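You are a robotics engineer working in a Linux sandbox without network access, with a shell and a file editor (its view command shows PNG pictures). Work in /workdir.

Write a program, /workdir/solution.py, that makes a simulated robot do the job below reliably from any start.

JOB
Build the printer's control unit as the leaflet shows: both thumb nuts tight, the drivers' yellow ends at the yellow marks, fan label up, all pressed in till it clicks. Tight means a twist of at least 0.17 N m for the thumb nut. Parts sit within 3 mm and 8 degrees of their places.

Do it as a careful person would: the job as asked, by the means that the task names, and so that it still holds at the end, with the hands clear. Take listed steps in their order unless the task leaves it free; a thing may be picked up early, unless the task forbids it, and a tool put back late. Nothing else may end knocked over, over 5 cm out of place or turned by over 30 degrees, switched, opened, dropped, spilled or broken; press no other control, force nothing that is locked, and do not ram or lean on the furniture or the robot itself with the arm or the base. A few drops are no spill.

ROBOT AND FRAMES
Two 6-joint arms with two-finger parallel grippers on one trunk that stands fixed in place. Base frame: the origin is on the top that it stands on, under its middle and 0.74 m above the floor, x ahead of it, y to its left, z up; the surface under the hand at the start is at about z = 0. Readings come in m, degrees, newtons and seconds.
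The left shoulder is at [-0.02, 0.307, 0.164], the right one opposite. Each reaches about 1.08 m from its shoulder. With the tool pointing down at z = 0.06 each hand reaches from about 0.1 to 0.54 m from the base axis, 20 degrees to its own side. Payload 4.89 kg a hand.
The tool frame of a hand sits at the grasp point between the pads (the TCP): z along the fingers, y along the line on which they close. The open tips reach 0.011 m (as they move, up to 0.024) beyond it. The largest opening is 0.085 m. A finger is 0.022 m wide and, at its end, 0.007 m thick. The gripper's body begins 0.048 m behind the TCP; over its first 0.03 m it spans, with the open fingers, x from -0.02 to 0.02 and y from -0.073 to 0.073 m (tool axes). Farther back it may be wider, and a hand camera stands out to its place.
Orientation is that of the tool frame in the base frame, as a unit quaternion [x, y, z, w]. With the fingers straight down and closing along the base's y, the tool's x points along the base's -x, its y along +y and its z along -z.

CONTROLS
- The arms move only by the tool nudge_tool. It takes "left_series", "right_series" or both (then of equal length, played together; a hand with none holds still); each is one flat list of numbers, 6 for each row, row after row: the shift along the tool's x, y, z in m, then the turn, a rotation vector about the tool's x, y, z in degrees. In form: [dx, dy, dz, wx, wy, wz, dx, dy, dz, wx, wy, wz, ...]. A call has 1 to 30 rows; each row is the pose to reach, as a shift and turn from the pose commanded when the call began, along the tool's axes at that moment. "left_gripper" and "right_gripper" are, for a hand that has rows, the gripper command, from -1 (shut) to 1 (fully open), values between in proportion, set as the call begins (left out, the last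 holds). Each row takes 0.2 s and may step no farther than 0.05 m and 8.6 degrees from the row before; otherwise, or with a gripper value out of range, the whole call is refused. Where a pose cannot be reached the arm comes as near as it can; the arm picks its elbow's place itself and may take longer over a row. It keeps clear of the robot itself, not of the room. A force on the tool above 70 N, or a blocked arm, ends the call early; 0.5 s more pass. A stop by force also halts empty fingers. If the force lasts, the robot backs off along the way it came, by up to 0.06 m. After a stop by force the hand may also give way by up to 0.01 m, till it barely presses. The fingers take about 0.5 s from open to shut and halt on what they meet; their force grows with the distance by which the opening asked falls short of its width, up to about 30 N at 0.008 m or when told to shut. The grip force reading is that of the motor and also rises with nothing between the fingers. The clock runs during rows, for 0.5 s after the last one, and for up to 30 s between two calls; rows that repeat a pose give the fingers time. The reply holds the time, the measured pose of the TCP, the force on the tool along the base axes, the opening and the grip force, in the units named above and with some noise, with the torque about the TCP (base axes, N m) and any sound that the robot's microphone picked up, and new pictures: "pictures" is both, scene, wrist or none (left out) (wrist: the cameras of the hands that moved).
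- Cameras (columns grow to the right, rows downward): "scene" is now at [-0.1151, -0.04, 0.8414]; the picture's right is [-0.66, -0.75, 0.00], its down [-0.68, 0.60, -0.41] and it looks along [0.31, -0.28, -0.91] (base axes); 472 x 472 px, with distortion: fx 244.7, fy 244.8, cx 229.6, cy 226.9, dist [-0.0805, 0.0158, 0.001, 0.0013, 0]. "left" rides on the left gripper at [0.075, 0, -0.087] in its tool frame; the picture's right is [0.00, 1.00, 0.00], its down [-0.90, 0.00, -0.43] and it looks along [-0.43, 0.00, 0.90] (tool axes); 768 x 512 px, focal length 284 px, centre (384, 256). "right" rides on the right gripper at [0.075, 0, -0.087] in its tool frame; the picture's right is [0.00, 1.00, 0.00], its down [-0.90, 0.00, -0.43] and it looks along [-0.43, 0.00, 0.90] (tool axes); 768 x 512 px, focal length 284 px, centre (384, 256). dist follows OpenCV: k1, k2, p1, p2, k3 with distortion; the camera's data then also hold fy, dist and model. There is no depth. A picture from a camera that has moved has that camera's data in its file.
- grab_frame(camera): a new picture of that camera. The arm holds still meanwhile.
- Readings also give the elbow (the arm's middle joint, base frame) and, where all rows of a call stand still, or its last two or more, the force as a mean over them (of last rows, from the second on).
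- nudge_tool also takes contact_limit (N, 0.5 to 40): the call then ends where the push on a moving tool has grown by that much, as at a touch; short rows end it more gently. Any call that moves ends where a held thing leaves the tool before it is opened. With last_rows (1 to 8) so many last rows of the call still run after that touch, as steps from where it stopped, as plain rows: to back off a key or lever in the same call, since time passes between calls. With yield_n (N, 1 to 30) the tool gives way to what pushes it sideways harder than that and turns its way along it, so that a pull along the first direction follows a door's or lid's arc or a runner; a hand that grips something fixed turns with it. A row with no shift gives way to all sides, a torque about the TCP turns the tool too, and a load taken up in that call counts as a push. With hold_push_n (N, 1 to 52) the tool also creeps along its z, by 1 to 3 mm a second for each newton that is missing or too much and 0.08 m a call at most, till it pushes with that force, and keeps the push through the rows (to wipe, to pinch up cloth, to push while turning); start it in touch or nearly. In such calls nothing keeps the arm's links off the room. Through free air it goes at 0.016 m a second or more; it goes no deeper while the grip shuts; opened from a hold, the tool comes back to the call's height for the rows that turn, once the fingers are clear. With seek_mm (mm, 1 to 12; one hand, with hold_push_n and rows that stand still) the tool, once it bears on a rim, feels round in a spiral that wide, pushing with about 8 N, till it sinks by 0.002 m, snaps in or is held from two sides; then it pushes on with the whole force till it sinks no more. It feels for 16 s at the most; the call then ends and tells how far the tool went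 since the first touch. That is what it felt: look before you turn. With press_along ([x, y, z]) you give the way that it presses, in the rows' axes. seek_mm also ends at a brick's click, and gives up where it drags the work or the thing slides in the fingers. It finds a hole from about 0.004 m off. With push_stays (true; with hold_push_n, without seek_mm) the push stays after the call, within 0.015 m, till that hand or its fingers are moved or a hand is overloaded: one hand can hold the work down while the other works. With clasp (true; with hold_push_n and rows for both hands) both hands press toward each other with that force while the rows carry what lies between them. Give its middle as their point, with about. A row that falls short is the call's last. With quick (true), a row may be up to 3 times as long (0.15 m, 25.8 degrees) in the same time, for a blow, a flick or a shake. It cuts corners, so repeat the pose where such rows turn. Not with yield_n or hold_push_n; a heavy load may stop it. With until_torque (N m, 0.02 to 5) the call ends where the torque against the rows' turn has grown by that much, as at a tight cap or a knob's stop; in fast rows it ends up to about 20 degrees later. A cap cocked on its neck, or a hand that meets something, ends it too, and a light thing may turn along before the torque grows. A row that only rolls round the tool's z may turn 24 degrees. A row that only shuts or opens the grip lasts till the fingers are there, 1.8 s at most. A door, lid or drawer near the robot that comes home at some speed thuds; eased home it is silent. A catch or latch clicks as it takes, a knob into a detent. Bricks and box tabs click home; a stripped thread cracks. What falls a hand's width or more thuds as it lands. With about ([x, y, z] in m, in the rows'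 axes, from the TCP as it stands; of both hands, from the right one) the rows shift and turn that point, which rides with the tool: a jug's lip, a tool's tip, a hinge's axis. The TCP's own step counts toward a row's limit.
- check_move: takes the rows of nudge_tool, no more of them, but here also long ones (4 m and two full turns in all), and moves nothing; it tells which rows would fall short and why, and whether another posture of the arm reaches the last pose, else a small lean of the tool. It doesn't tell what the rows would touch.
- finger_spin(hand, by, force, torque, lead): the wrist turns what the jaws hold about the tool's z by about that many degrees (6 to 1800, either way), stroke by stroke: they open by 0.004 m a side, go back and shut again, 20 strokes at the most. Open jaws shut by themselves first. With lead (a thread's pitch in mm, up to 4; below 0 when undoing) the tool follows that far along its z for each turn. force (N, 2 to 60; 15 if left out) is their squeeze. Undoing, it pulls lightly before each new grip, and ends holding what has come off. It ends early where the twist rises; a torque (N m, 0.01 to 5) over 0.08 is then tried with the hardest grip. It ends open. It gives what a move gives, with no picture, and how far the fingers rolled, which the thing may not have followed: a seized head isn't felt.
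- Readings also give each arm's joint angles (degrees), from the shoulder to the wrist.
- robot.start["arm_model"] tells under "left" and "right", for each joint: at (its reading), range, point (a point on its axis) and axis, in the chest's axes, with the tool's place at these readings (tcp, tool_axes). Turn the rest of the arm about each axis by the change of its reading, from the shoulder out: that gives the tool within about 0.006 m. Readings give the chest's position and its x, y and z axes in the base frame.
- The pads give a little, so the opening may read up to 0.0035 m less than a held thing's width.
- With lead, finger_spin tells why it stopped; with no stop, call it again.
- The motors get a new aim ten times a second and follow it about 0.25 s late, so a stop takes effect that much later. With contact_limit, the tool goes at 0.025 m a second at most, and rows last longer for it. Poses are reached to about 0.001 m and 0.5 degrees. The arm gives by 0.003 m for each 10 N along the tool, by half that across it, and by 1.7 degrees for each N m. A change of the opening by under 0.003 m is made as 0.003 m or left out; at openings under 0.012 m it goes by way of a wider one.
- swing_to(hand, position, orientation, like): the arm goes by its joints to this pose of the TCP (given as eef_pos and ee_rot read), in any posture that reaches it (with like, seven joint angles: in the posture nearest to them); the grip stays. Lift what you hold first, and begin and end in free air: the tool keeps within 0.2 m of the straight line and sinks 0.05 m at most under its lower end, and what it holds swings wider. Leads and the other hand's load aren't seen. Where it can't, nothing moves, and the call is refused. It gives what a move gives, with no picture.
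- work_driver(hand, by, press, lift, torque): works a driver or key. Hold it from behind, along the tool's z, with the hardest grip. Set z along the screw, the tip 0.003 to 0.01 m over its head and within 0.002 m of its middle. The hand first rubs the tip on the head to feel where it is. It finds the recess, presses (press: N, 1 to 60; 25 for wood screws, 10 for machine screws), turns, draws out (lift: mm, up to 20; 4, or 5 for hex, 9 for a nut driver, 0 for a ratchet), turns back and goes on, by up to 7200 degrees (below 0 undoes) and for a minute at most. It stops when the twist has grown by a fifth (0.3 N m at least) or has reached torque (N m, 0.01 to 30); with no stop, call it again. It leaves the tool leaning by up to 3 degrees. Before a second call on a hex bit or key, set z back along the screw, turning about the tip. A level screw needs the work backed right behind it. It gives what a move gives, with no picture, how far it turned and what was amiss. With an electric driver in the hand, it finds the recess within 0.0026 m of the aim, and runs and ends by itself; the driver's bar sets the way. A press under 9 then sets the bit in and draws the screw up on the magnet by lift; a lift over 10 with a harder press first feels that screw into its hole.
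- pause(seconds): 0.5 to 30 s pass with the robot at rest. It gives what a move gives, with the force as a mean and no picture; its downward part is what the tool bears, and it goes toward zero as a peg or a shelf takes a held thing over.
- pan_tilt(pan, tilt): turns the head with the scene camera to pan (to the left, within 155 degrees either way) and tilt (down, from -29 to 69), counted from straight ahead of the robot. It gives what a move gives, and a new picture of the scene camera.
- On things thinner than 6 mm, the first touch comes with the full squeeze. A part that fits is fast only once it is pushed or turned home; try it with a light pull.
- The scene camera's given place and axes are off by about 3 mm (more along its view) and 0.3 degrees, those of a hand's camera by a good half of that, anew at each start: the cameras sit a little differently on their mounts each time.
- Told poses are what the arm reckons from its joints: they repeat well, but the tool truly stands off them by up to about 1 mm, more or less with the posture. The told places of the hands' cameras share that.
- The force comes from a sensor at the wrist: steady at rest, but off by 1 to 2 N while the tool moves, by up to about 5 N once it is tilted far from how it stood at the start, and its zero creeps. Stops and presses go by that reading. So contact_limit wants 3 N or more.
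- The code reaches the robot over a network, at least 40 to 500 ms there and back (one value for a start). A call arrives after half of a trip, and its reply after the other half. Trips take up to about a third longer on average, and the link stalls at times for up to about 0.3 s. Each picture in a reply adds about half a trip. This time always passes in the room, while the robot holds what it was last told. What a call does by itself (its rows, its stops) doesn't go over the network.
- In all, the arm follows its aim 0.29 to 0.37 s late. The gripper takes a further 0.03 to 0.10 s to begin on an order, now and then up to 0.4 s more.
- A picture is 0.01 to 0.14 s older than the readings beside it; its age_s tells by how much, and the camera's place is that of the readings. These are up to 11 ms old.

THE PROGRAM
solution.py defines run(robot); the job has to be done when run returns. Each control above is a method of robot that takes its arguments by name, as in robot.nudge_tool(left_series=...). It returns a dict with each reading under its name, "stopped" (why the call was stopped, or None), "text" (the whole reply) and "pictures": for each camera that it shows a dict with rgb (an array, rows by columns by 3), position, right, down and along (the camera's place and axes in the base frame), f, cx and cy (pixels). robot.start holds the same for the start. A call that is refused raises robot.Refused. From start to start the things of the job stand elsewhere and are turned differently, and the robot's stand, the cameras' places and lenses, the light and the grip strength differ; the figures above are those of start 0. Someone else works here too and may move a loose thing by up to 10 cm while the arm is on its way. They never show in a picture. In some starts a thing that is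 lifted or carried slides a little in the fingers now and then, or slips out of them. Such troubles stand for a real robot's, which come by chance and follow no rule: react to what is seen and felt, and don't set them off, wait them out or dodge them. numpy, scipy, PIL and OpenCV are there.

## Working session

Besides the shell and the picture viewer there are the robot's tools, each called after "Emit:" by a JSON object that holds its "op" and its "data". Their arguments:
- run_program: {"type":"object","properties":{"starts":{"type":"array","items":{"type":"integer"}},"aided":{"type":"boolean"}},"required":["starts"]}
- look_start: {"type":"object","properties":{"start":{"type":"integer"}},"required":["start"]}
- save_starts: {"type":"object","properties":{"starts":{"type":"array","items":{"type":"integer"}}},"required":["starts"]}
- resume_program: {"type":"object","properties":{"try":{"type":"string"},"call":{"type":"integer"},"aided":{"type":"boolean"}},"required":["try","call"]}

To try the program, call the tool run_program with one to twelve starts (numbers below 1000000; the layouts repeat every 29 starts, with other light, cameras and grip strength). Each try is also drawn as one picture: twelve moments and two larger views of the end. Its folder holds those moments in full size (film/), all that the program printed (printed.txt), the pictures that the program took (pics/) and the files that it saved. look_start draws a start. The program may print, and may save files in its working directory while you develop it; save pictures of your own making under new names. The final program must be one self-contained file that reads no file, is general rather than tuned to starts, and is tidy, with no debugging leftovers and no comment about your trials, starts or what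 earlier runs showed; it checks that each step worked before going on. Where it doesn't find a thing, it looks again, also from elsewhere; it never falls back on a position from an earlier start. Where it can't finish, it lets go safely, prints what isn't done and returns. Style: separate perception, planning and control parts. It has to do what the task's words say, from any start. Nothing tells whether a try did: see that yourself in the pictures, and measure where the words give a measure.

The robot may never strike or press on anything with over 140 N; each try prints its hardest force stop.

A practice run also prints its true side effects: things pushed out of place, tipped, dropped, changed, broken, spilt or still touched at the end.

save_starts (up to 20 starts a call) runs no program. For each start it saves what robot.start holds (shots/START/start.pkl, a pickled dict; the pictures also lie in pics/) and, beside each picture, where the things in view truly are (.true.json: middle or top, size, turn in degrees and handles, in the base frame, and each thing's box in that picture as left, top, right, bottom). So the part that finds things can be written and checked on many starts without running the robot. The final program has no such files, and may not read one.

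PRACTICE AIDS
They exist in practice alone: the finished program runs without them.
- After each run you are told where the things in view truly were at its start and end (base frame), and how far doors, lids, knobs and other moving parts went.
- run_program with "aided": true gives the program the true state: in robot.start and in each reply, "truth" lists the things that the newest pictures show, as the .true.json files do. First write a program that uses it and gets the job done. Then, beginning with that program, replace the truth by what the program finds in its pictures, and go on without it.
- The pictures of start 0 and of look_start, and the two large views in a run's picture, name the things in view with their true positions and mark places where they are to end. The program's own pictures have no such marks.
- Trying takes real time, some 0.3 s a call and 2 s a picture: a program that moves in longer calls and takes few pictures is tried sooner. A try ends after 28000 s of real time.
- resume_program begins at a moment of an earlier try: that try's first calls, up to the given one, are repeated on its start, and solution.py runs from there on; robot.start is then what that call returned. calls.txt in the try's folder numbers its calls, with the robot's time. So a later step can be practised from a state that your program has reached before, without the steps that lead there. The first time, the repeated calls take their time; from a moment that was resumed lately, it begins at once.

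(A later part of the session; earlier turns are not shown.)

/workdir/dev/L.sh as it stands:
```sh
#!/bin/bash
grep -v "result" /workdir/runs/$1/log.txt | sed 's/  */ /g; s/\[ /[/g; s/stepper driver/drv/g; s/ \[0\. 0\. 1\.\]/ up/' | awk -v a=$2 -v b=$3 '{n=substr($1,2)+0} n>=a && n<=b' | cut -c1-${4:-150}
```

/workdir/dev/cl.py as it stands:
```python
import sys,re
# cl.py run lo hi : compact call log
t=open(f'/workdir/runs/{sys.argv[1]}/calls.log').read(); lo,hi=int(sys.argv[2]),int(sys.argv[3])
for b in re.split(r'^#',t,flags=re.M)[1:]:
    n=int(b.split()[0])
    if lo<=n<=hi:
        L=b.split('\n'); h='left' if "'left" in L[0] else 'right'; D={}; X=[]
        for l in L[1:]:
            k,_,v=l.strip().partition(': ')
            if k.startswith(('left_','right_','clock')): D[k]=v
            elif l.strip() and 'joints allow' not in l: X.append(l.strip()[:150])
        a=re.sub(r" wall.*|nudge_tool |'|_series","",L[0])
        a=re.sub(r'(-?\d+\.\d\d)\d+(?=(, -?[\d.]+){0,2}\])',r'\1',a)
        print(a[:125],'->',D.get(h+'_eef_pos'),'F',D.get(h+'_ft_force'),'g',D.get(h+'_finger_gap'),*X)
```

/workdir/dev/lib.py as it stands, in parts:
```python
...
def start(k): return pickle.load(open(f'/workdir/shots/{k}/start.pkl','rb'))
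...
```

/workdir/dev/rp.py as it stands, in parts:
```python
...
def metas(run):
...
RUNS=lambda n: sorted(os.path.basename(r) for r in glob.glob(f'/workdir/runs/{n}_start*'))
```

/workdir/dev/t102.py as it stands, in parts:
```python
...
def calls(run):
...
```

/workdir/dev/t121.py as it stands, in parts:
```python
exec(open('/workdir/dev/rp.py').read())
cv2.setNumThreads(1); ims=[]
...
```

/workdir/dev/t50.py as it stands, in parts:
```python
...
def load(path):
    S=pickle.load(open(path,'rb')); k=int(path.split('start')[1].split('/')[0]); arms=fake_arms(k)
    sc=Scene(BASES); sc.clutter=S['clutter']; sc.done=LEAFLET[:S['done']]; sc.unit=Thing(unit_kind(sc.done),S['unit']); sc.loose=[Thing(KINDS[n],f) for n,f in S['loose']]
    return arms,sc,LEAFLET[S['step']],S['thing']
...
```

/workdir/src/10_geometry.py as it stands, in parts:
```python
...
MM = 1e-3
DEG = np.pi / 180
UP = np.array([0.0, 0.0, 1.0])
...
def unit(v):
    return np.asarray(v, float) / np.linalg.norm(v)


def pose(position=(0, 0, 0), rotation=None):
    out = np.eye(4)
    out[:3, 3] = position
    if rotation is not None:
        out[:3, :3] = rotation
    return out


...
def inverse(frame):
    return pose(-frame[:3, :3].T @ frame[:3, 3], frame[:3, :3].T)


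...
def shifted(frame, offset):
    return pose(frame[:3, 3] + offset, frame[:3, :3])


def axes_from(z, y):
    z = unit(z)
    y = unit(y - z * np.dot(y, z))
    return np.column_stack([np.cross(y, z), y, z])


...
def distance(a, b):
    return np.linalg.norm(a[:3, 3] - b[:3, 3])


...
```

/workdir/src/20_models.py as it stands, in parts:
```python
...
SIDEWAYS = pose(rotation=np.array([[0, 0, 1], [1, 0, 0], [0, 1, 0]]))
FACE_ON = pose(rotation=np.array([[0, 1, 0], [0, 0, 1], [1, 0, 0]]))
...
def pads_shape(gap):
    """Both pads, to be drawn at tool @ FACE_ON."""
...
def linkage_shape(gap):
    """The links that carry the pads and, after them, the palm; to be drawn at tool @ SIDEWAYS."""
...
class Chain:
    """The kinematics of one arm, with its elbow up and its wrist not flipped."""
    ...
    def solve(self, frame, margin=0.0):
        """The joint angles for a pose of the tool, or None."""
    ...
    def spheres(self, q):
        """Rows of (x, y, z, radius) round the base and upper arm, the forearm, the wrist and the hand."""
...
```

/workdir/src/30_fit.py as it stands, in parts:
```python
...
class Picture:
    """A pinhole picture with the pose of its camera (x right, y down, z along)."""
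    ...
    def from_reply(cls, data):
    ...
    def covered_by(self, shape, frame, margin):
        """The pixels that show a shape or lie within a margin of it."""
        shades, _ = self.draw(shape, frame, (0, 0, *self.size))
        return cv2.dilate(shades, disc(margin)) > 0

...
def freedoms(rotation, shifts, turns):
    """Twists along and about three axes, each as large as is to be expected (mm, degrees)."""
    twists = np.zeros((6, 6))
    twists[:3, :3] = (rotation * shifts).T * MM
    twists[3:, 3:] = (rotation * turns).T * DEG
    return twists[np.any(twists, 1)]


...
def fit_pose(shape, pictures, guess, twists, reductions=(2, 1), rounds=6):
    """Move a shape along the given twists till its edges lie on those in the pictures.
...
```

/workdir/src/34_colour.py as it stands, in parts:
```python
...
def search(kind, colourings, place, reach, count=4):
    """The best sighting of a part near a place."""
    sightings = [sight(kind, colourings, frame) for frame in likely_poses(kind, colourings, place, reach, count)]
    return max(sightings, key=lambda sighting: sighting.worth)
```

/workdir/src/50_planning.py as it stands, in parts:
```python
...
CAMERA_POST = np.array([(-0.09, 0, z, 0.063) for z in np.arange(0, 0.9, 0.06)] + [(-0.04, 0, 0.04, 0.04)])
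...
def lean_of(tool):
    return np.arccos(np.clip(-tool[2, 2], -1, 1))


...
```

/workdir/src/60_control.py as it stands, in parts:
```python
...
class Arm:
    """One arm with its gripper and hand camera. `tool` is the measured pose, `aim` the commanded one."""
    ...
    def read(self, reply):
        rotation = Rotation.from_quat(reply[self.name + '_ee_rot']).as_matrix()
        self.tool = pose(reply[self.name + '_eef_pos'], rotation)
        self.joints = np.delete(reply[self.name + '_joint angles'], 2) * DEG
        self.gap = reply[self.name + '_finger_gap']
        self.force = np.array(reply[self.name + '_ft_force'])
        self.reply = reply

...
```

```bash
cd /workdir && dev/L.sh 025_start193 570 578; python dev/cl.py 025_start193 572 579 | cut -c1-360; dev/L.sh 025_start193 376 437;  python dev/cl.py 025_start193 328 331 | cut -c1-300
```

```text
[571 1747s] examine blue f L0.72 A0.71 B1.00 OK [0.1282 -0.5104 0.0025] [1. 0. 0.] [0. -0.3 1.1] [-5.7 -0. -0. ] [('blade fuse', [-0.2, 0.4, 0.5], 90)
[571 1747s] plan blue fuse right table ROUGH lean 50 50 w 21.5 area 25 [0.2639 -0.313 ] 0.4s
[572 1750s] see blue f L0.53 A0.64 B1.00 OK [0.1278 -0.5102 0.0025] [1. 0. 0.] [0. -0.2 0.3] [0. -0. 0.] [('blade fuse', [0.2, 0.2, 0.5], 90)]
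[576 1756s] picked 0.02
[577 1757s] TROUBLE the right arm did not get there (None) ['set_down', 'carry', 'travel', 'cross', 'fly', 'follow']
[578 1758s] TROUBLE the right arm did not get there (None) ['set_down', 'carry', 'travel', 'cross', 'fly', 'follow']
572 {right: 5 rows [0.0208, -0.0077, 0.0089, -9.04, 24.79, 12.04], quick: True, right_gripper: 1.0, pictures: wrist} -> [0.1593, -0.5397, 0.0691] F [2.1, -6.5, 2.9] g 0.0852
573 {right: 7 rows [-0.015, -0.0003, 0.0231, 0.13, -0.07, 0.00], quick: True, right_gripper: -0.3056884141759433} -> [0.153, -0.5342, 0.0428] F [1.3, -6.7, 3.4] g 0.03
574 {right: 7 rows [-0.0001, -0.0, 0.0299, 0.17, -0.04, -0.04], contact_limit: 8} -> [0.1376, -0.5185, 0.0236] F [2.3, -7.8, 3.6] g 0.03
575 {right: 1 rows [0.0, 0.0, 0.0, 0.0, 0.0, 0.0], right_gripper: -1.0} -> [0.1377, -0.5184, 0.024] F [2.2, -6.8, 5.6] g 0.02
576 {right: 3 rows [0.0154, -0.0001, -0.0128, 0.0, 0.0, 0.0]} -> [0.1373, -0.5178, 0.0376] F [1.8, -6.3, 2.4] g 0.02 right hand out of reach, approached as far as the arm can: row 3 (row 3: the arm would meet the robot's body; short by 0.006 m and 0.0 degrees)
577 {right: 20 rows [0.0651, 0.2381, 0.012, -0.29, -0.00, -0.05], quick: True, pictures: wrist} -> [0.1373, -0.5179, 0.0375] F [1.9, -6.4, 2.3] g 0.02 right hand out of reach, approached as far as the arm can: row 1 (row 1: the arm would meet the robot's body; short by 0.05 m and 0.0 degrees)
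578 {right: 9 rows [-0.022, -0.1187, -0.0905, -0.26, -0.00, -0.08], quick: True, pictures: wrist} -> [0.1373, -0.5179, 0.0375] F [1.8, -6.6, 2.7] g 0.02 right hand out of reach, approached as far as the arm can: row 1 (row 1: the arm would meet the robot's body; short by 0.05 m and 0.0 degrees)
579 {right: 9 rows [-0.022, -0.1187, -0.0905, -0.26, -0.00, -0.08], quick: True, pictures: wrist} -> [0.1373, -0.5179, 0.0375] F [1.7, -6.5, 2.3] g 0.02 right hand out of reach, approached as far as the arm can: row 1 (row 1: the arm would meet the robot's body; short by 0.05 m and 0.0 degrees)
[376 1288s] NOPLAN terminal block [0.334 -0.822 0.0108] 0.0s
[376 1288s] plan terminal block right final lean 35 35 w 12.6 area 146 [0.2215 -0.5181] 0.1s
[378 1292s] see termin L0.95 A0.33 B1.00 OK [0.3303 -0.8229 0.0108] up [0.9 -3.7 0. ] [0. 0. 0.] [('terminal block', [0.7, -0.1, 0.2], 0)]
[382 1299s] picked 0.0133
[383 1302s] inhand terminal block 0.75 [-2.2 0.1 -1.5] [-0. 0. 0.]
[383 1302s] refit chassis True 0.7 [-0.9 -0.3 -0. ] [0. 0. -0.2] z 0.0 0.5s
[384 1305s] inhand terminal block 0.62 [-3.1 -0.1 -3.7] [-0. -0. -0.]
[384 1305s] refit chassis True 0.67 [-0. 0.1 0. ] [0. 0. 0.1] z 0.0 0.7s
[410 1354s] feel terminal block False rim 10.0 probes 24 moved [-0.3 -0.5 1.7] F [0.3 -3.5 1.2]
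[410 1354s] feed terminal block False short 0.0 calls 25 [0.3 -0.4 11.7] [-0. -0.1 -0.1] tool [6.4 -0.4 -0. ]
[411 1354s] inhand terminal block NONE 0.16 [0. 0. 0.] [0. 0. 0.]
[411 1354s] refit chassis True 0.7 [0.3 -0.3 0. ] [0. 0. -0.1] z 0.0 0.6s
[437 1402s] feel terminal block False rim 9.8 probes 24 moved [-0.4 -0.2 1.8] F [0.2 -3.6 1.6]
[437 1402s] feed terminal block False short 0.0 calls 25 [0.1 0. 11.6] [0. 0.1 0.1] tool [6.6 0. -0. ]
[437 1402s] TROUBLE the terminal block does not go in ['carry_out', 'move_on', 'seat_part', 'insert']
328 {right: 6 rows [0.0523, 0.0121, -0.0002, -0.05, 0.02, 45.47], quick: True, right_gripper: 1.0, pictures: wrist} -> [0.3608, -0.8502, 0.0657] F [0.5, -0.3, -0.8] g 0.0852
329 {right: 11 rows [0.0224, -0.0006, 0.0211, 0.24, -47.90, -0.03], quick: True, right_gripper: -0.37411764705882355} -> [0.3442, -0.8345, 0.045] F [-0.4, 4.0, -1.8] g 0.0264
330 {right: 8 rows [-0.0001, -0.0, 0.0303, 0.07, -0.03, 0.00], contact_limit: 8} -> [0.3465, -0.8373, 0.0418] F [0.0, 4.1, -1.9] g 0.0264 stopped in row 3 (right hand): the force on the tool changed by as much as was asked; the commanded pose now lies on the row's line, as far along as t
331 {right: 1 rows [0.0, 0.0, 0.0, 0.0, 0.0, 0.0], right_gripper: -0.26117647058823545} -> [0.3465, -0.8374, 0.0418] F [0.1, 4.1, -2.1] g 0.0316
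```

```bash
cd /workdir && cat src/32_camera.py src/34_colour.py src/38_survey.py; sed -n 330,400p src/20_models.py
```

```text
class HandCamera:
    """Where a hand camera truly sits on its gripper, as told by the pads in its picture."""

    def __init__(self, picture, tool, gap):
        picture.usable = ~picture.covered_by(linkage_shape(gap), tool @ SIDEWAYS, 0)
        twists = freedoms(tool[:3, :3], (2, 2, 2), (0, 0, 0))
        pads, _ = fit_pose(pads_shape(gap), [picture], tool @ FACE_ON, twists, (3, 2, 1))
        self.mount, self.balance = FACE_ON @ inverse(pads) @ picture.eye, WhiteBalance()

    def corrected(self, picture, tool, gap, spheres):
        """The picture with its camera's true place, and with the gripper and these spheres left out."""
        picture.eye = tool @ self.mount
        picture.usable = ~(picture.covered_by(linkage_shape(gap), tool @ SIDEWAYS, 4)
                           | picture.covered_by(pads_shape(gap), tool @ FACE_ON, 2) | picture.behind(spheres))
        picture.balance = self.balance
        self.balance.learn(picture)
        return picture


# =============================================================================
# Perception: colours, and searching for parts by them
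# =============================================================================

class Colour(namedtuple('Colour', 'red blue light saturation hue shading')):
    """Two opponent chromas, the log of the lightness, and three spreads."""

    def density(self, tones):
        axis = unit((self.red, self.blue)).tolist()
        red, blue, light = tones[..., 0] - self.red, tones[..., 1] - self.blue, tones[..., 2] - self.light
        squares = (((red * axis[0] + blue * axis[1]) / self.saturation) ** 2
                   + ((blue * axis[0] - red * axis[1]) / self.hue) ** 2 + (light / self.shading) ** 2)
        return np.exp(-np.minimum(squares, 80) / 2) / ((2 * np.pi) ** 1.5 * self.saturation * self.hue * self.shading)


MAT = Colour(-0.25, 0.11, -0.95, 0.025, 0.02, 0.2)
TABLE_COLOURS = (MAT, Colour(-0.22, 0.08, -1.3, 0.03, 0.025, 0.25), Colour(-0.17, 0.04, -1.65, 0.04, 0.03, 0.35),
                 Colour(0.25, -0.155, -0.52, 0.05, 0.02, 0.1), Colour(0.35, -0.22, -0.82, 0.04, 0.02, 0.17),
                 Colour(0.39, -0.245, -1.3, 0.045, 0.02, 0.3), Colour(0.28, -0.105, -1.12, 0.055, 0.016, 0.25))
MATERIAL_COLOURS = {
    'black': Colour(0.01, -0.01, -2.2, 0.12, 0.1, 0.65), 'white': Colour(0.01, -0.01, -0.45, 0.06, 0.045, 0.35),
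    'steel': Colour(0.01, -0.01, -0.95, 0.07, 0.05, 0.5), 'brass': Colour(0.39, -0.37, -1.25, 0.24, 0.05, 0.45),
    'yellow': Colour(0.53, -0.6, -0.9, 0.25, 0.05, 0.35), 'copper': Colour(0.29, -0.25, -1.25, 0.25, 0.13, 0.5),
    'orange': Colour(0.9, -0.29, -1.25, 0.3, 0.06, 0.4), 'red': Colour(1.3, -0.07, -1.35, 0.3, 0.05, 0.35),
    'green': Colour(-0.35, -0.43, -1.4, 0.15, 0.06, 0.55), 'pcb': Colour(-0.37, -0.42, -1.8, 0.24, 0.1, 0.45),
    'blue': Colour(-0.66, 0.57, -1.25, 0.18, 0.05, 0.4), 'navy': Colour(-0.6, 0.52, -1.15, 0.25, 0.07, 0.6),
    'purple': Colour(-0.07, 0.41, -1.15, 0.15, 0.08, 0.45)}
ANY_COLOUR = 0.1


def tones_of(rgb):
    red, green, blue = np.moveaxis(rgb * np.float32((1, 1, 1.07)) / 255, -1, 0)
    light = (red + green + blue) / 3 + 0.03
    return np.stack([0.87 * (red - (green + blue) / 2) / light, 0.75 * (blue - green) / light, np.log(light)], -1)


def table_density(tones):
    return sum(colour.density(tones) for colour in TABLE_COLOURS) / len(TABLE_COLOURS)


class WhiteBalance:
    """The colour cast of a camera, taken from the picture that has shown most of the mat."""

    def __init__(self):
        self.cast, self.support = np.zeros(3, np.float32), 50

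    def learn(self, picture):
        offsets = (tones_of(picture.rgb[::6, ::6])[picture.usable[::6, ::6]] - MAT[:3]) * (1, 1, 0)
        cast = np.zeros(3)
        for radius in (0.11, 0.08, 0.05, 0.04, 0.03):
            near = np.linalg.norm(offsets - cast, axis=1) < radius
            cast = offsets[near].sum(0) / max(near.sum(), 1)
        if near.sum() > self.support:
            self.cast, self.support = np.float32(cast), near.sum()


class Colouring:
    """What the colours of a picture's pixels say they show. `colours` are indices into a palette."""

    def __init__(self, picture):
        codes = (blur(picture.rgb, 0.5) // 2) @ np.int32((1 << 14, 1 << 7, 1))
        palette, colours = np.unique(np.where(picture.usable, codes, -1), return_inverse=True)
        self.picture, self.colours, self.known = picture, np.int32(colours).reshape(codes.shape), {}
        self.is_real = palette >= 0
        self.tones = tones_of(np.float32(palette[:, None] >> (14, 7, 0) & 127) * 2 + 0.5) - picture.balance.cast
        sample = self.tones[self.colours[picture.usable][::37]]
        exposures = np.linspace(-0.5, 0.5, 11)
        fits = [np.log(table_density(sample - UP * exposure) + ANY_COLOUR).sum() - 50 * abs(exposure)
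                for exposure in exposures]
        self.tones[:, 2] -= exposures[np.argmax(fits)]
        self.table = table_density(self.tones) * self.is_real
        self.anything = (0.2 * self.table + ANY_COLOUR
                         + sum(colour.density(self.tones) for colour in MATERIAL_COLOURS.values()) / 16)

    def evidence(self, material):
        """The log odds of each colour for a material against all else; for the table they are at most 0."""
        if material not in self.known:
            if material in MATERIAL_COLOURS:
                odds = np.log((MATERIAL_COLOURS[material].density(self.tones) + ANY_COLOUR / 4) / self.anything)
                odds = np.clip(odds, np.where(self.table > 4 * ANY_COLOUR, -2.5, -1.2), 2)
            else:
                odds = np.clip(np.log((self.table + 1e-9) / self.anything), -1.8, 0)
            self.known[material] = np.float32(odds * self.is_real)
        return self.known[material]

    def bare(self):
        """The pixels that surely show bare table."""
        bare = np.uint8(self.table > 4 * ANY_COLOUR)[self.colours]
        bare = cv2.morphologyEx(cv2.medianBlur(bare, 3), cv2.MORPH_OPEN, disc(3))
        return cv2.erode(cv2.dilate(bare, disc(2)), disc(3)) > 0

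    def scores(self, shape, frame, shifts):
        """The evidence for a shape with bare table round it, in square metres, at each shift."""
        picture, centre = self.picture, apply(frame, shape.centre)
        window = picture.window(shape, frame, 5)
        if min(window[2] - window[0], window[3] - window[1]) < 8:
            return np.zeros(len(shifts))
        shades, _ = picture.draw(shape, frame, window)
        near = cv2.dilate(shades, disc(4)) > 0
        stride = int(np.sqrt(near.sum() / 450)) + 1
        rows, columns = np.nonzero(near[::stride, ::stride])
        shades = shades[rows * stride, columns * stride]
        moves = np.round(picture.project(centre + shifts) - picture.project(centre)).astype(int)
        columns = np.clip(columns[:, None] * stride + window[0] + moves[:, 0], 0, picture.size[0] - 1)
        rows = np.clip(rows[:, None] * stride + window[1] + moves[:, 1], 0, picture.size[1] - 1)
        colours, materials = self.colours.take(rows * picture.size[0] + columns), shape.materials[shades]
        total = sum(self.evidence(material).take(colours[materials == material]).sum(0)
                    for material in set(shape.materials))
        return total * (stride * apply(inverse(picture.eye), centre)[2] / picture.focal) ** 2

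    def match(self, shape, frame):
        """How well a shape's colours agree with the picture, and how much of the table round it
        is bare; both up to 1."""
        picture = self.picture
        rim = int(9 * MM * picture.focal / distance(picture.eye, frame)) + 3
        left, top, right, bottom = window = picture.window(shape, frame, rim)
        if min(right - left, bottom - top) < 8:
            return 0.0, 0.0
        cut = np.s_[top:bottom, left:right]
        shades, usable, colours = picture.draw(shape, frame, window)[0], picture.usable[cut], self.colours[cut]
        values = [self.evidence(material)[colours[(shape.materials == material)[shades] & usable]]
                  for material in set(shape.materials) & set(MATERIAL_COLOURS)]
        weight = sum(np.sqrt(len(value)) for value in values)
        agreement = sum(value.sum() / np.sqrt(max(len(value), 1)) for value in values) / (2 * weight + 10)
        around = (cv2.dilate(shades, disc(rim)) > 0) & (cv2.dilate(shades, disc(2)) == 0) & usable
        shown = min(1.3 * np.sum(usable & (shades > 0)) / (np.sum(shades > 0) + 1), 1)
        return shown * agreement, shown * np.sum(self.table[colours[around]] > ANY_COLOUR) / (around.sum() + 1)


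class Sighting(namedtuple('Sighting', 'kind frame likeness agreement bareness')):
    @property
    def worth(self):
        unusual = self.frame[2, 2] < (0.9 if self.kind.is_squat else -0.5)
        return self.likeness + self.agreement + self.bareness - 0.2 * unusual

    @property
    def is_convincing(self):
        has_look_alikes = self.kind in (RADIO, RELAY)
        return (self.likeness > (0.4 if self.kind.is_large else 0.5) and self.worth > 1.6
                and self.likeness + self.agreement > (0.98 if has_look_alikes else 0.7))


def likely_poses(kind, colourings, place, reach, count):
    """The resting poses near a place (x, y, z) for which the colours speak most."""
    steps = np.linspace(-reach, reach, 2 * int(min(reach / (1.7 * MM), 8)) + 1)
    shifts = np.array([(x, y, 0) for x in steps for y in steps])
    found = []
    for rest in kind.rests:
        period = 2 * np.pi / (len(kind.twins) if rest[2, 2] > 0.99 else 1)
        options = []
        for yaw in np.arange(0, period - 1e-6, (10 if kind.is_large else 20) * DEG):
            frame = flat_pose(*place, yaw) @ rest
            frame[:2, 3] += place[:2] - apply(frame, kind.shape.centre)[:2]
            scores = sum(colouring.scores(kind.shape, frame, shifts) for colouring in colourings)
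            options.append((scores.max(), shifted(frame, shifts[np.argmax(scores)])))
        found += [option for i, option in enumerate(options)
                  if option[0] >= max(options[i - 1][0], options[(i + 1) % len(options)][0])]
    found.sort(key=lambda option: (not (kind.is_squat and option[1][2, 2] > 0.99), -option[0]))
    return [frame for _, frame in found[:count]]


def sight(kind, colourings, guess):
    """Fit a part from a guess, and judge the result by its edges and its colours."""
    pictures = [colouring.picture for colouring in colourings]
    size = max(kind.shape.radius * p.focal / distance(p.eye, guess) for p in pictures)
    twists = ON_SUPPORT if kind.is_large else ON_TABLE
    frame, likeness = fit_pose(kind.marks, pictures, guess, twists, [f for f in (4, 2) if size > 11 * f] + [1])
    return Sighting(kind, frame, likeness, *np.mean([c.match(kind.shape, frame) for c in colourings], 0))


def search(kind, colourings, place, reach, count=4):
    """The best sighting of a part near a place."""
    sightings = [sight(kind, colourings, frame) for frame in likely_poses(kind, colourings, place, reach, count)]
    return max(sightings, key=lambda sighting: sighting.worth)


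# =============================================================================
# Perception: a map of the table and of the parts on it
# =============================================================================

MAP_LOW, MAP_CELL, MAP_SHAPE = np.array([-0.3, -1.2]), 4 * MM, (290, 480)
MAP_POINTS = MAP_LOW + (np.moveaxis(np.indices(MAP_SHAPE), 0, -1) + 0.5) * MAP_CELL
WORK_LOW, WORK_HIGH = np.array([-0.02, -1.0]), np.array([0.72, 0.5])
LEVELS = np.array([0, 7, 14, 22, 32, 45, 60, 80, 100, 130, 160, 200, 235, 270]) * MM
OVERHANG, WALL_HEIGHT, LEAFLET_SLOPE = 3, 1.0, 2.1


def inside_work_area(points, margin=0.0):
    return np.all((points[..., :2] > WORK_LOW + margin) & (points[..., :2] < WORK_HIGH - margin), -1)


def unsurveyed_heights():
    """Heights to keep above before anything is seen: low things, then leaflets, then the wall."""
    return np.float32(np.interp(MAP_POINTS[..., 0], (0.48, 0.66, 0.685, 0.69), (0.07, 0.27, 0.27, WALL_HEIGHT)))


def onto_map(picture, image, z):
    """An image of a picture's size, as it falls on the map at height z; zero outside the view."""
    cells = np.array([[0, MAP_CELL, MAP_POINTS[0, 0, 0]], [MAP_CELL, 0, MAP_POINTS[0, 0, 1]], [0, 0, z], [0, 0, 1]])
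    local = inverse(picture.eye)[:3] @ cells
    lens = np.array([[picture.focal, 0, picture.centre[0]], [0, picture.focal, picture.centre[1]], [0, 0, 1]])
    warped = cv2.warpPerspective(image, lens @ local, MAP_SHAPE[::-1], flags=cv2.INTER_NEAREST | cv2.WARP_INVERSE_MAP)
    in_front = local[2, 0] * np.arange(MAP_SHAPE[1]) > 0.02 - local[2, 2] - local[2, 1] * np.arange(MAP_SHAPE[0])[:, None]
    return warped * in_front


def at_all_levels(picture, mask):
    return np.array([onto_map(picture, np.uint8(mask), z) for z in LEVELS]) > 0


def footprint(shape, frame, margin):
    cells = (apply(frame, shape.vertices)[:, :2] - MAP_POINTS[0, 0]) / MAP_CELL
    mask = cv2.fillConvexPoly(np.zeros(MAP_SHAPE, np.uint8), cv2.convexHull(np.int32(cells[:, ::-1] * 16)), 1, shift=4)
    return cv2.dilate(mask, disc(round(margin / MAP_CELL))) > 0


class Survey:
    """What pictures from several sides tell: space in front of bare table is free."""

    def __init__(self, colourings, arm_bases):
        self.colourings, self.stock = colourings, inside_work_area(MAP_POINTS)
        for base in arm_bases:
            self.stock &= np.linalg.norm(MAP_POINTS - base[:2], axis=2) > 90 * MM
        self.free = np.zeros((len(LEVELS), *MAP_SHAPE), bool)
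        self.seen = np.zeros(MAP_SHAPE, bool)
        for colouring in colourings:
            self.carve(colouring)
        depths, bare = MAP_POINTS[:, 0, 0], self.free[0, :, inside_work_area(MAP_POINTS).any(0)].sum(0)
        ended = (depths > 0.68) & (bare <= 0.6 * np.interp(0.66, depths, bare))
        self.wall = depths[ended].min(initial=0.76)

    def carve(self, colouring):
        self.free |= at_all_levels(colouring.picture, colouring.bare())
        self.seen |= onto_map(colouring.picture, np.uint8(colouring.picture.usable), 0) > 0

    def explain(self, things):
        """Take known things off the map, with the space that only they hide."""
        hidden, other = np.zeros_like(self.free), np.zeros_like(self.free)
        for colouring in self.colourings:
            picture = colouring.picture
            covered = np.zeros_like(picture.usable)
            for thing in things:
                if picture.shows(apply(thing.frame, thing.kind.shape.vertices)).any():
                    covered |= picture.covered_by(thing.kind.shape, thing.frame, 5)
            hidden |= at_all_levels(picture, covered)
            other |= at_all_levels(picture, picture.usable & ~covered)
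        self.free |= hidden & ~other
        for thing in things:
            self.free |= footprint(thing.kind.shape, thing.frame, 8 * MM)

    def is_taken(self, point, radius):
        return np.any(~self.free[1] & (np.linalg.norm(MAP_POINTS - point[:2], axis=2) < radius))

    def heights(self):
        """How high unknown things may stand. The only tall ones are leaflets, which lean back."""
        taken = ~self.free
        taken[:OVERHANG] = np.logical_or.accumulate(taken[OVERHANG - 1::-1], 0)[::-1]
        heights = np.append(LEVELS, LEVELS[-1])[np.logical_and.accumulate(taken, 0).sum(0)]
        heights = np.where(self.seen, heights, np.minimum(heights, unsurveyed_heights()))
        heights = np.where(MAP_POINTS[..., 0] < 0.45, np.minimum(heights, 0.1), heights)
        heights[MAP_POINTS[..., 0] < WORK_LOW[0]] = 0
        heights = cv2.morphologyEx(np.float32(heights), cv2.MORPH_OPEN, np.ones((3, 3)))
        heights = np.maximum(heights, cv2.morphologyEx(heights * (heights > 0.11), cv2.MORPH_CLOSE, disc(8)))
        depths = MAP_POINTS[..., 0] - np.maximum.accumulate(np.where(heights > 0, MAP_LOW[0], MAP_POINTS[..., 0]), 0)
        heights = np.float32(np.where(heights > 0.11, np.minimum(heights, 0.025 + LEAFLET_SLOPE * depths), heights))
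        heights[MAP_POINTS[..., 0] > self.wall] = WALL_HEIGHT
        return heights

    def hints(self, kind):
        """The middles of the heaps that have a part's size; those first that have most of its
        colour and stand free."""
        shares, views = np.zeros(MAP_SHAPE), np.full(MAP_SHAPE, 0.01)
        for colouring in self.colourings:
            picture, matches = colouring.picture, np.uint8(colouring.evidence(kind.colour) > 0)
            shares += onto_map(picture, matches[colouring.colours], LEVELS[1])
            views += onto_map(picture, np.uint8(picture.usable), LEVELS[1])
        taken = np.uint8(~self.free[:OVERHANG].all(0) & self.seen & self.stock)
        sizes, found = np.sort(kind.shape.high - kind.shape.low), []
        for neck in (2, 4, 6):
            labels, _ = ndimage.label(ndimage.binary_opening(taken, np.ones((neck, neck))))
            for cells in ndimage.value_indices(labels, ignore_value=0).values():
                centre, sides, _ = cv2.minAreaRect(np.float32(MAP_POINTS[cells]))
                share = np.mean(shares[cells] / views[cells])
                if (0.5 * sizes[2] < max(sides) + MAP_CELL < 1.15 * sizes[2] + 30 * MM and share > 0.03
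                        and min(sides) < 1.15 * sizes[1] + 25 * MM
                        and all(np.linalg.norm(centre - place[:2]) > 0.4 * sizes[2] for _, place in found)):
                    heap = np.zeros(MAP_SHAPE, np.uint8)
                    heap[cells] = 1
                    ring = cv2.dilate(heap, disc(4)) > cv2.dilate(heap, disc(2))
                    found.append((share * np.mean(self.free[:OVERHANG, ring]) ** 4, np.append(centre, 0)))
        return [place for _, place in sorted(found, key=lambda entry: -entry[0])]

    def views(self, kind, place):
        """The pictures that show a place best."""
        around = place + 0.7 * kind.shape.radius * np.vstack([np.eye(3)[:2], -np.eye(3)[:2], np.zeros(3)])
        worth = [colouring.picture.shows(around).mean() ** 2 / np.linalg.norm(colouring.picture.eye[:3, 3] - place)
                 for colouring in self.colourings]
        return [self.colourings[i] for i in np.argsort(worth)[::-1][:3] if worth[i] > 0.4 * max(worth)]

    def sightings(self, kind):
        """What may be things of a kind and is not yet explained: clear sightings as they turn up, then
        the doubtful ones, the best first."""
        reach, doubtful = np.clip(0.3 * kind.shape.radius, 7 * MM, 25 * MM), []
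        for place in self.hints(kind)[:14]:
            if self.views(kind, place) and self.is_taken(place, kind.shape.radius / 2):
                sighting = search(kind, self.views(kind, place), place, reach, 2)
                if sighting.worth > 1.85:
                    yield sighting
                elif sighting.worth > 1.1:
                    doubtful.append((sighting, place))
        for sighting, place in sorted(doubtful, key=lambda entry: -entry[0].worth)[:8]:
            if self.is_taken(place, kind.shape.radius / 2):
                yield sighting
    """Points on the fingers, and points on the rest of the gripper, in the tool frame."""
    links = linkage_shape(gap_mm * MM).pieces
    fingers = [apply(FACE_ON, edge_points(pads_shape(gap_mm * MM), 2.5 * MM)),
               apply(SIDEWAYS, edge_points(Shape(links[:2]), 5 * MM))]
    return np.vstack(fingers), np.vstack([apply(SIDEWAYS, edge_points(Shape(links[2:]), 8 * MM)), housing_points()])


class Chain:
    """The kinematics of one arm, with its elbow up and its wrist not flipped."""
    UPPER, FORE, DROP, OFFSET, TOOL = 0.425, 0.392, 0.1, 0.134, 0.242

    def __init__(self, name, start):
        model = start['arm_model'][name]
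        self.side = 1 if name == 'right' else -1
        self.shoulder = np.add(start['chest position'], model['point'][0])
        self.limits = np.delete(model['range'], 2, 0) * DEG
        self.flange = np.array([[-1, 0, 0], [0, 0, self.side], [0, self.side, 0]])

    def _joints_in_plane(self, q):
        """The elbow, the forearm's end and the wrist centre as (outward, sideways, up)."""
        pitch = q[1] + q[2] - q[3]
        elbow = self.UPPER * np.array([np.sin(q[1]), 0, np.cos(q[1])])
        end = elbow + self.FORE * np.array([np.sin(q[1] + q[2]), 0, np.cos(q[1] + q[2])])
        return elbow, end, end + (self.DROP * np.cos(pitch), self.side * self.OFFSET, -self.DROP * np.sin(pitch))

    def tool(self, q):
        plane = turn(2, self.side * q[0])
        rotation = plane @ turn(1, q[1] + q[2] - q[3]) @ turn(0, -self.side * q[4]) @ turn(1, q[5]) @ self.flange
        wrist = self.shoulder + plane @ self._joints_in_plane(q)[2]
        return pose(wrist + self.TOOL * rotation[:, 2], rotation)

    def solve(self, frame, margin=0.0):
        """The joint angles for a pose of the tool, or None."""
        wrist = frame[:3, 3] - self.TOOL * frame[:3, 2] - self.shoulder
        outward_squared = wrist[0] ** 2 + wrist[1] ** 2 - self.OFFSET ** 2
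        if outward_squared < 0.07 ** 2:
            return None
        outward = np.sqrt(outward_squared)
        heading = wrap(np.arctan2(wrist[1], wrist[0]) - np.arctan2(self.side * self.OFFSET, outward))
        local = turn(2, -heading) @ frame[:3, :3]
        bend, pitch = np.arccos(np.clip(self.side * local[1, 2], -1, 1)), np.arctan2(-local[0, 2], -local[2, 2])
        x, z = outward - self.DROP * np.cos(pitch), wrist[2] + self.DROP * np.sin(pitch)
        cosine = (x * x + z * z - self.UPPER ** 2 - self.FORE ** 2) / (2 * self.UPPER * self.FORE)
        if not -0.93 < cosine < 0.95 or not 15 * DEG < bend < 165 * DEG:
            return None
        elbow = np.arccos(cosine)
        lift = np.arctan2(x, z) - np.arctan2(self.FORE * np.sin(elbow), self.UPPER + self.FORE * cosine)
        roll = (turn(1, pitch) @ turn(0, -self.side * bend)).T @ local @ self.flange.T
        q = np.array([self.side * heading, lift, elbow, (lift + elbow - pitch + np.pi / 2) % (2 * np.pi) - np.pi / 2,
                      bend, np.arctan2(roll[0, 2], roll[0, 0])])
        return q if np.all(q > self.limits[:, 0] + margin) and np.all(q < self.limits[:, 1] - margin) else None

    def spheres(self, q):
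        """Rows of (x, y, z, radius) round the base and upper arm, the forearm, the wrist and the hand."""
        def row(a, b, count, radius):
            share = np.arange(count)[:, None] / (count - 1)
            return np.column_stack([a + share * np.subtract(b, a), np.full(count, radius)])

        def moved(frame, *rows):
            rows = np.vstack(rows)
            return np.column_stack([apply(frame, rows[:, :3]), rows[:, 3]])

        elbow, end, wrist = self._joints_in_plane(q)
        plane, aside = pose(self.shoulder, turn(2, self.side * q[0])), np.array([0, self.side * self.OFFSET, 0])
        return (moved(plane, row((0, 0, -0.16), (0, 0, 0), 5, 0.064), row(0.4 * aside, 1.15 * aside, 3, 0.068),
                      row(aside, elbow + aside, 10, 0.068)),
                moved(plane, row(elbow, end, 10, 0.06)),
                moved(plane, row(end, end + aside, 4, 0.058), row(end + aside, wrist, 3, 0.05)),
                moved(self.tool(q), row((0, 0, -0.27), (0, 0, -0.11), 5, 0.045),
                      [(0.08, 0, -0.1, 0.048), (-0.045, 0, -0.1, 0.036)],
                      row((0, -0.062, -0.085), (0, -0.046, 0), 3, 0.034),
```

```bash
cd /workdir && cat > dev/t122.py <<'E'
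exec(open('/workdir/dev/rp.py').read())
cv2.setNumThreads(1); ims=[]
NOM=pose((0.075,0,-0.087),axes_from(unit(np.array([-0.43,0,0.9])),np.array([-0.9,0,-0.43])))
for r in RUNS('025'):
    M=metas(r); P=[m for m in M if m['tag']=='pic']
    for h in ('left','right'):
        Q=[m for m in P if m['hand']==h and m['gap']>0.084]
        used=inverse(Q[0]['tool'])@Q[0]['eye']; out=[]
        for m in Q[:60:8]:
            d=json.load(open(m['file']+'.json')); d['rgb']=cv2.imread(m['file']+'.png')[...,::-1].copy()
            p=Picture.from_reply(d); told=inverse(m['tool'])@p.eye
            p.usable = ~p.covered_by(linkage_shape(m['gap']), m['tool'] @ SIDEWAYS, 0)
            pads,l=fit_pose(pads_shape(m['gap']), [p], m['tool'] @ FACE_ON, freedoms(m['tool'][:3, :3], (2, 2, 2), (0, 0, 0)), (3, 2, 1))
            mount=FACE_ON @ inverse(pads) @ p.eye
            out.append(f'{np.round((mount-told)[:3,3]*1e3,1)}{l:.2f}')
        print(r[-3:],h[0],'used',np.round((used-told)[:3,3]*1e3,1),'|',' '.join(out).replace('  ',' '))
E
timeout 300 python dev/t122.py
```

```text
174 l used [-2.3 -0.3  5.4] | [-2.9 -0.5 4.9]0.92 [-2.5 0.9 5.2]0.93 [-2.9 -0.1 5. ]0.87 [-3.1 0.7 5.3]0.94 [-2.2 -0.3 5.1]0.94
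174 r used [-1.5  0.2  2.6] | [-2.6 0.9 2.5]0.78 [-3.1 0.2 2.8]0.90 [-1.2 0.1 2.8]0.91 [-1.9 -0.7 2.5]0.91 [-1.5 0.6 3.2]0.82 [-2.4 1.1 2.9]0.82 [-1.5 0.4 3.2]0.87 [-1.5 0.6 2.7]0.90
178 l used [-1.9  0.7  4.6] | [-2.1 0.3 4.4]0.92 [-0.7 1.4 3.1]0.76 [-1.7 0.2 4.5]0.91 [-1.8 1.1 4.1]0.96 [-2.1 0.7 4.1]0.96 [-2.  0.4 4.5]0.90 [-2.1 1.  4.2]0.92 [-1.7 0.6 4.6]0.89
178 r used [-0.7 -0.5  0.7] | [-1.5 0.1 0. ]0.88 [-1.7 -1.9 -0.2]0.91 [-1.3 -1.6 -0.1]0.89 [-0.9 -0.2 1. ]0.87 [-1.4 -1.7 0.3]0.86 [-0.9 -0.1 0.4]0.88 [-1.5 -1.7 -0.1]0.88 [-0.8 -0.6 0.9]0.89
183 l used [-0.7 -0.4  0.9] | [-1.7 -1.  1.2]0.93 [-1.4 -0.8 0.9]0.90 [-0.7 -0.6 1.1]0.94
183 r used [0.1 1.8 1.1] | [1.1 1.6 1.1]0.91 [0.3 0.7 1.7]0.90 [-0.3 0.9 1.4]0.97 [0.8 0.9 1. ]0.97 [-0.  1.7 0.5]0.75 [-0.1 0.9 1.1]0.97 [-0.2 1.6 1.7]0.96 [0.1 1.8 0.8]0.96
184 l used [-2.1  2.5  1.2] | [-1.8 1.6 1.8]0.86 [-1.9 2.5 1.6]0.89
184 r used [ 0.   1.3 -1.5] | [-0.7 0.9 -1.5]0.93 [ 0.9 -0. -0.7]0.84 [-0.8 -0.8 -1.1]0.90 [-1.2 -0.4 -0.9]0.93 [-0.4 1. -1.1]0.94 [ 0.7 -0.6 -1.2]0.87 [ 1.  0.5 -0.4]0.95 [ 0.1 1.5 -0.8]0.92
186 l used [-0.6 -0.  -0. ] | [-0.6 0. -0.2]0.93 [-0.8 0.1 -0.1]0.92 [-0.6 -0.1 -0. ]0.93
186 r used [ 1.6  0.2 -2.2] | [-0.1 0.7 -2.9]0.84 [ 0.3 0.7 -2.3]0.76 [-0.1 1.1 -2.4]0.90 [ 0.8 -0.7 -1.9]0.93 [-0.2 -0.8 -3.3]0.94 [ 1.2 -0.5 -2.3]0.90 [ 1.2 0.1 -1.8]0.93
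189 l used [-0.2  0.1  0.7] | [0.8 0.5 6.2]0.93 [0.5 0.6 6.6]0.95 [ 0.6 -0.1 6.3]0.96 [ 0.7 -0.2 6.1]0.97 [0.3 0.8 6.4]0.81 [0.7 0.6 5.9]0.94 [-0.1 0.1 6.6]0.96 [0.1 0.1 5.7]0.96
189 r used [ 0.2 -0.6  0.5] | [ 0.4 -0.9 0.2]0.89 [ 0.8 -0.  0.6]0.93 [1.2 0.2 0.6]0.94 [0.9 0.5 0.8]0.94 [0.8 0.3 0.8]0.95 [1. 0.2 0.4]0.94 [ 0.7 -0.7 0. ]0.94 [ 0.3 -0.7 0.8]0.94
193 l used [ 0.3  1.  -2.2] | [ 0.6 0.7 -1.9]0.89 [ 0.5 0.7 -2.1]0.88 [ 0.8 1. -1.5]0.85 [ 1.2 0.8 -2.3]0.90 [ 0.5 0.9 -2.4]0.86
193 r used [-2.7  0.7  1.9] | [-2.7 0.6 1.3]0.97 [-2.8 1.9 1.7]0.83 [-2.4 2.1 1.6]0.92 [-2.5 2.  2.2]0.87 [-2.1 0.  2.1]0.90 [-3.1 0.8 2.2]0.93 [-2.4 0.3 1.8]0.88 [-2.8 0.7 2.1]0.92
196 l used [-0.9  0.5  1.4] | [-1.2 0.5 1.7]0.95 [-1.3 0.3 1.6]0.86 [-0.9 0.8 1.2]0.86 [-0.7 0.5 0.8]0.96
196 r used [-0.8  0.3  3.8] | [-0.9 1.3 3.7]0.95 [-1.9 0.2 4.2]0.94 [-0.5 0.  4.6]0.97 [-1.3 1.  4.1]0.97 [-0.9 0.1 4.2]0.96
199 l used [ 3.2  0.4 -1.3] | [ 3.1 -0. -1.6]0.88 [ 3.5 0.3 -1.9]0.89 [ 3.6 0.3 -1.7]0.90
199 r used [-1.1  1.7  0.3] | [-0.1 3.2 0.5]0.79 [0.4 1.8 0.4]0.86 [-1.4 2.9 0.3]0.93 [0.3 1.9 0.9]0.94 [-1.2 2.9 -0.4]0.93 [-0.2 3.2 1. ]0.91 [0.6 2.3 0.2]0.93 [-1.4 1.9 0.4]0.93
201 l used [-0.3 -1.2  1.7] | [-0.3 -0.6 1.9]0.92 [-0.5 -0.9 2.2]0.86 [-0. -1.4 1.7]0.82
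201 r used [-1.3 -1.   3. ] | [-1.9 -2.1 2.9]0.95 [-1.5 -1.  2.8]0.91 [-1. -1.  3.3]0.95
```

View /workdir/runs/025_start189/pics/000_left.png

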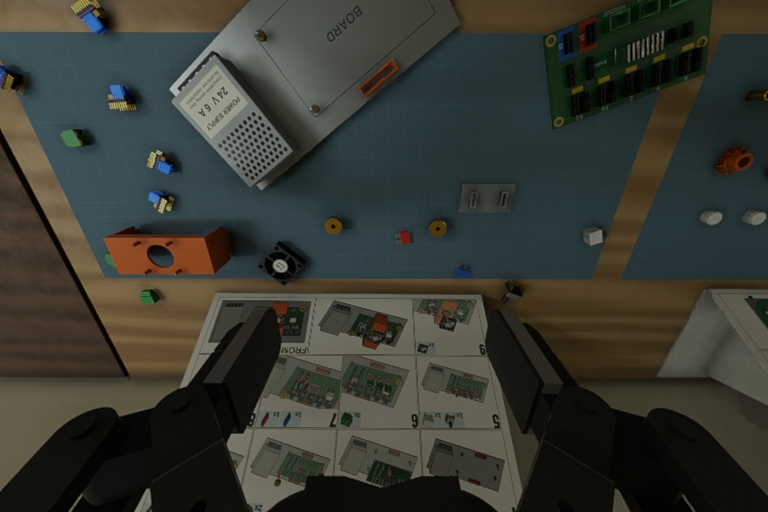

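```bash
cd /workdir && cat > dev/t123.py <<'E'
exec(open('/workdir/dev/rp.py').read())
import re
S=start(0); CH={h:Chain(h,S) for h in ('left','right')}
PARK={h:np.vstack(CH[h].spheres(np.array(Arm.PARKED[h])*DEG)) for h in CH}
def parts(h,tool):
    q=CH[h].solve(tool)
    if q is None: return None
    s=CH[h].spheres(q); o=PARK['left' if h=='right' else 'right']; outer=np.vstack(s[2:]); arm=np.vstack(s)
    def arg(a,b):
        d=np.linalg.norm(a[:, None, :3] - b[:, :3], axis=2) - a[:, 3:] - b[:, 3]; i,j=np.unravel_index(d.argmin(),d.shape); return f'{d.min()*1e3:.0f}({i},{j})'
    return f'self {arg(s[0],outer)}+4 post {arg(outer,CAMERA_POST)}-28 armpost {arg(arm,CAMERA_POST)} other {arg(arm,o)} fore-hand {arg(s[1],s[3])} q {np.round(q/DEG)}'
for r in RUNS('025')+RUNS('023')+RUNS('019')+RUNS('018'):
    t=open(f'/workdir/runs/{r}/calls.log').read(); last=None
    for b in re.split(r'^#',t,flags=re.M)[1:]:
        if "robot's body" in b:
            L=b.split('\n'); h='left' if "'left" in L[0] else 'right'; D=dict(l.strip().partition(': ')[::2] for l in L[1:])
            tool=pose(eval(D[h+'_eef_pos']),Rotation.from_quat(eval(D[h+'_ee_rot'])).as_matrix())
            if last is not None and distance(last,tool)<0.002: continue
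            last=tool
            print(r,L[0].split()[0],h,tool[:3,3],round(lean_of(tool)/DEG),re.search(r'row \d+: the arm[^)]*',b)[0][-45:])
            for dz in (0,-10,10): print('    ',dz,parts(h,shifted(tool,UP*dz*MM)))
E
timeout 300 python dev/t123.py; tail -4 src/20_models.py; grep -l check_move dev/*.py | head
```

```text
025_start178 112 left [ 0.187 -0.426  0.068] 35 obot's body; short by 0.005 m and 0.0 degrees
     0 self 266(17,3)+4 post 369(19,16)-28 armpost 55(15,5) other 0(40,5) fore-hand 53(9,0) q [64. 66. 30. 80. 59. 60.]
     -10 self 266(17,3)+4 post 368(19,16)-28 armpost 55(15,5) other -2(40,5) fore-hand 53(9,0) q [64. 66. 31. 81. 59. 60.]
     10 self 266(17,3)+4 post 369(19,16)-28 armpost 55(15,5) other 4(40,5) fore-hand 53(9,0) q [64. 66. 30. 79. 59. 60.]
025_start178 113 left [ 0.187 -0.426  0.062] 35 obot's body; short by 0.003 m and 0.0 degrees
     0 self 266(17,3)+4 post 368(19,16)-28 armpost 55(15,5) other -1(40,5) fore-hand 53(9,0) q [64. 66. 31. 81. 59. 60.]
     -10 self 266(17,3)+4 post 368(19,16)-28 armpost 55(15,5) other -3(40,5) fore-hand 53(9,0) q [64. 66. 32. 82. 59. 60.]
     10 self 266(17,3)+4 post 369(19,16)-28 armpost 55(15,5) other 1(40,5) fore-hand 53(9,0) q [64. 66. 30. 79. 59. 60.]
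025_start178 116 left [ 0.186 -0.426  0.056] 35 obot's body; short by 0.003 m and 0.0 degrees
     0 self 266(17,3)+4 post 368(19,16)-28 armpost 55(15,5) other -2(40,5) fore-hand 53(9,0) q [64. 66. 31. 81. 59. 60.]
     -10 self 266(17,3)+4 post 368(19,16)-28 armpost 55(15,5) other -4(40,5) fore-hand 53(9,0) q [64. 67. 32. 82. 59. 60.]
     10 self 266(17,3)+4 post 369(19,16)-28 armpost 55(15,5) other -0(40,5) fore-hand 53(9,0) q [64. 66. 31. 80. 59. 60.]
025_start178 181 left [ 0.187 -0.426  0.061] 35 obot's body; short by 0.004 m and 0.0 degrees
     0 self 266(17,3)+4 post 369(19,16)-28 armpost 55(15,5) other -0(40,5) fore-hand 53(9,0) q [64. 66. 31. 80. 59. 60.]
     -10 self 266(17,3)+4 post 369(19,16)-28 armpost 55(15,5) other -2(40,5) fore-hand 53(9,0) q [64. 67. 31. 82. 59. 60.]
     10 self 266(17,3)+4 post 370(19,16)-28 armpost 55(15,5) other 2(40,5) fore-hand 53(9,0) q [64. 66. 30. 79. 59. 60.]
025_start178 256 left [ 0.182 -0.426  0.092] 20 obot's body; short by 0.004 m and 0.0 degrees
     0 self 266(17,3)+4 post 340(3,6)-28 armpost 34(16,6) other 10(41,5) fore-hand 57(9,0) q [  68.   61.   35.   88.   72. -112.]
     -10 self 266(17,3)+4 post 339(3,5)-28 armpost 34(16,6) other 7(41,5) fore-hand 57(9,0) q [  68.   61.   36.   89.   72. -112.]
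     10 self 266(17,3)+4 post 339(3,6)-28 armpost 34(16,6) other 14(41,5) fore-hand 57(9,0) q [  68.   60.   34.   87.   72. -112.]
025_start193 576 right [ 0.137 -0.518  0.038] 50 obot's body; short by 0.006 m and 0.0 degrees
     0 self 23(5,12)+4 post 454(19,1)-28 armpost 313(18,10) other 519(7,7) fore-hand 30(9,5) q [-73.  -1. 147.  99. 111. -19.]
     -10 self 23(5,12)+4 post 454(19,0)-28 armpost 319(0,0) other 519(7,7) fore-hand 30(9,5) q [-73.   1. 148. 102. 111. -19.]
     10 self 23(5,12)+4 post 453(19,1)-28 armpost 298(18,10) other 519(7,7) fore-hand 30(9,5) q [-73.  -3. 146.  96. 111. -19.]
018_start120 56 left [ 0.188 -0.427  0.059] 35 obot's body; short by 0.003 m and 0.0 degrees
     0 self 266(17,3)+4 post 370(19,16)-28 armpost 55(15,5) other -1(40,5) fore-hand 53(9,0) q [64. 66. 31. 81. 59. 60.]
     -10 self 266(17,3)+4 post 369(19,16)-28 armpost 55(15,5) other -2(40,5) fore-hand 53(9,0) q [64. 66. 32. 82. 59. 60.]
     10 self 266(17,3)+4 post 370(19,16)-28 armpost 55(15,5) other 2(40,5) fore-hand 53(9,0) q [64. 66. 30. 80. 59. 60.]
018_start132 100 left [ 0.183 -0.418  0.08 ] 24 obot's body; short by 0.021 m and 1.0 degrees
     0 self 266(17,3)+4 post 343(3,5)-28 armpost 41(16,6) other 18(41,5) fore-hand 56(9,0) q [  66.   60.   39.   89.   68. -115.]
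     -10 self 266(17,3)+4 post 343(3,5)-28 armpost 41(16,6) other 16(41,5) fore-hand 56(9,0) q [  66.   60.   40.   90.   68. -115.]
     10 self 266(17,3)+4 post 344(3,5)-28 armpost 41(16,6) other 21(41,5) fore-hand 56(9,0) q [  66.   60.   38.   88.   68. -115.]
018_start138 159 right [ 0.254 -0.331  0.107] 25 obot's body; short by 0.004 m and 0.0 degrees
     0 self 1(7,12)+4 post 337(12,4)-28 armpost 40(17,8) other 298(17,17) fore-hand 60(9,0) q [-33. -37. 148.  89.  79.  25.]
     -10 self -4(7,12)+4 post 337(12,4)-28 armpost 44(17,8) other 301(17,17) fore-hand 60(9,0) q [-33. -36. 149.  91.  79.  25.]
     10 self 3(8,16)+4 post 337(12,4)-28 armpost 37(17,8) other 296(17,16) fore-hand 60(9,0) q [-33. -38. 146.  86.  79.  25.]
                moved(self.tool(q), row((0, 0, -0.27), (0, 0, -0.11), 5, 0.045),
                      [(0.08, 0, -0.1, 0.048), (-0.045, 0, -0.1, 0.036)],
                      row((0, -0.062, -0.085), (0, -0.046, 0), 3, 0.034),
                      row((0, 0.062, -0.085), (0, 0.046, 0), 3, 0.034)))
dev/x1.py
dev/x10.py
dev/x12.py
dev/x13.py
dev/x4.py
```

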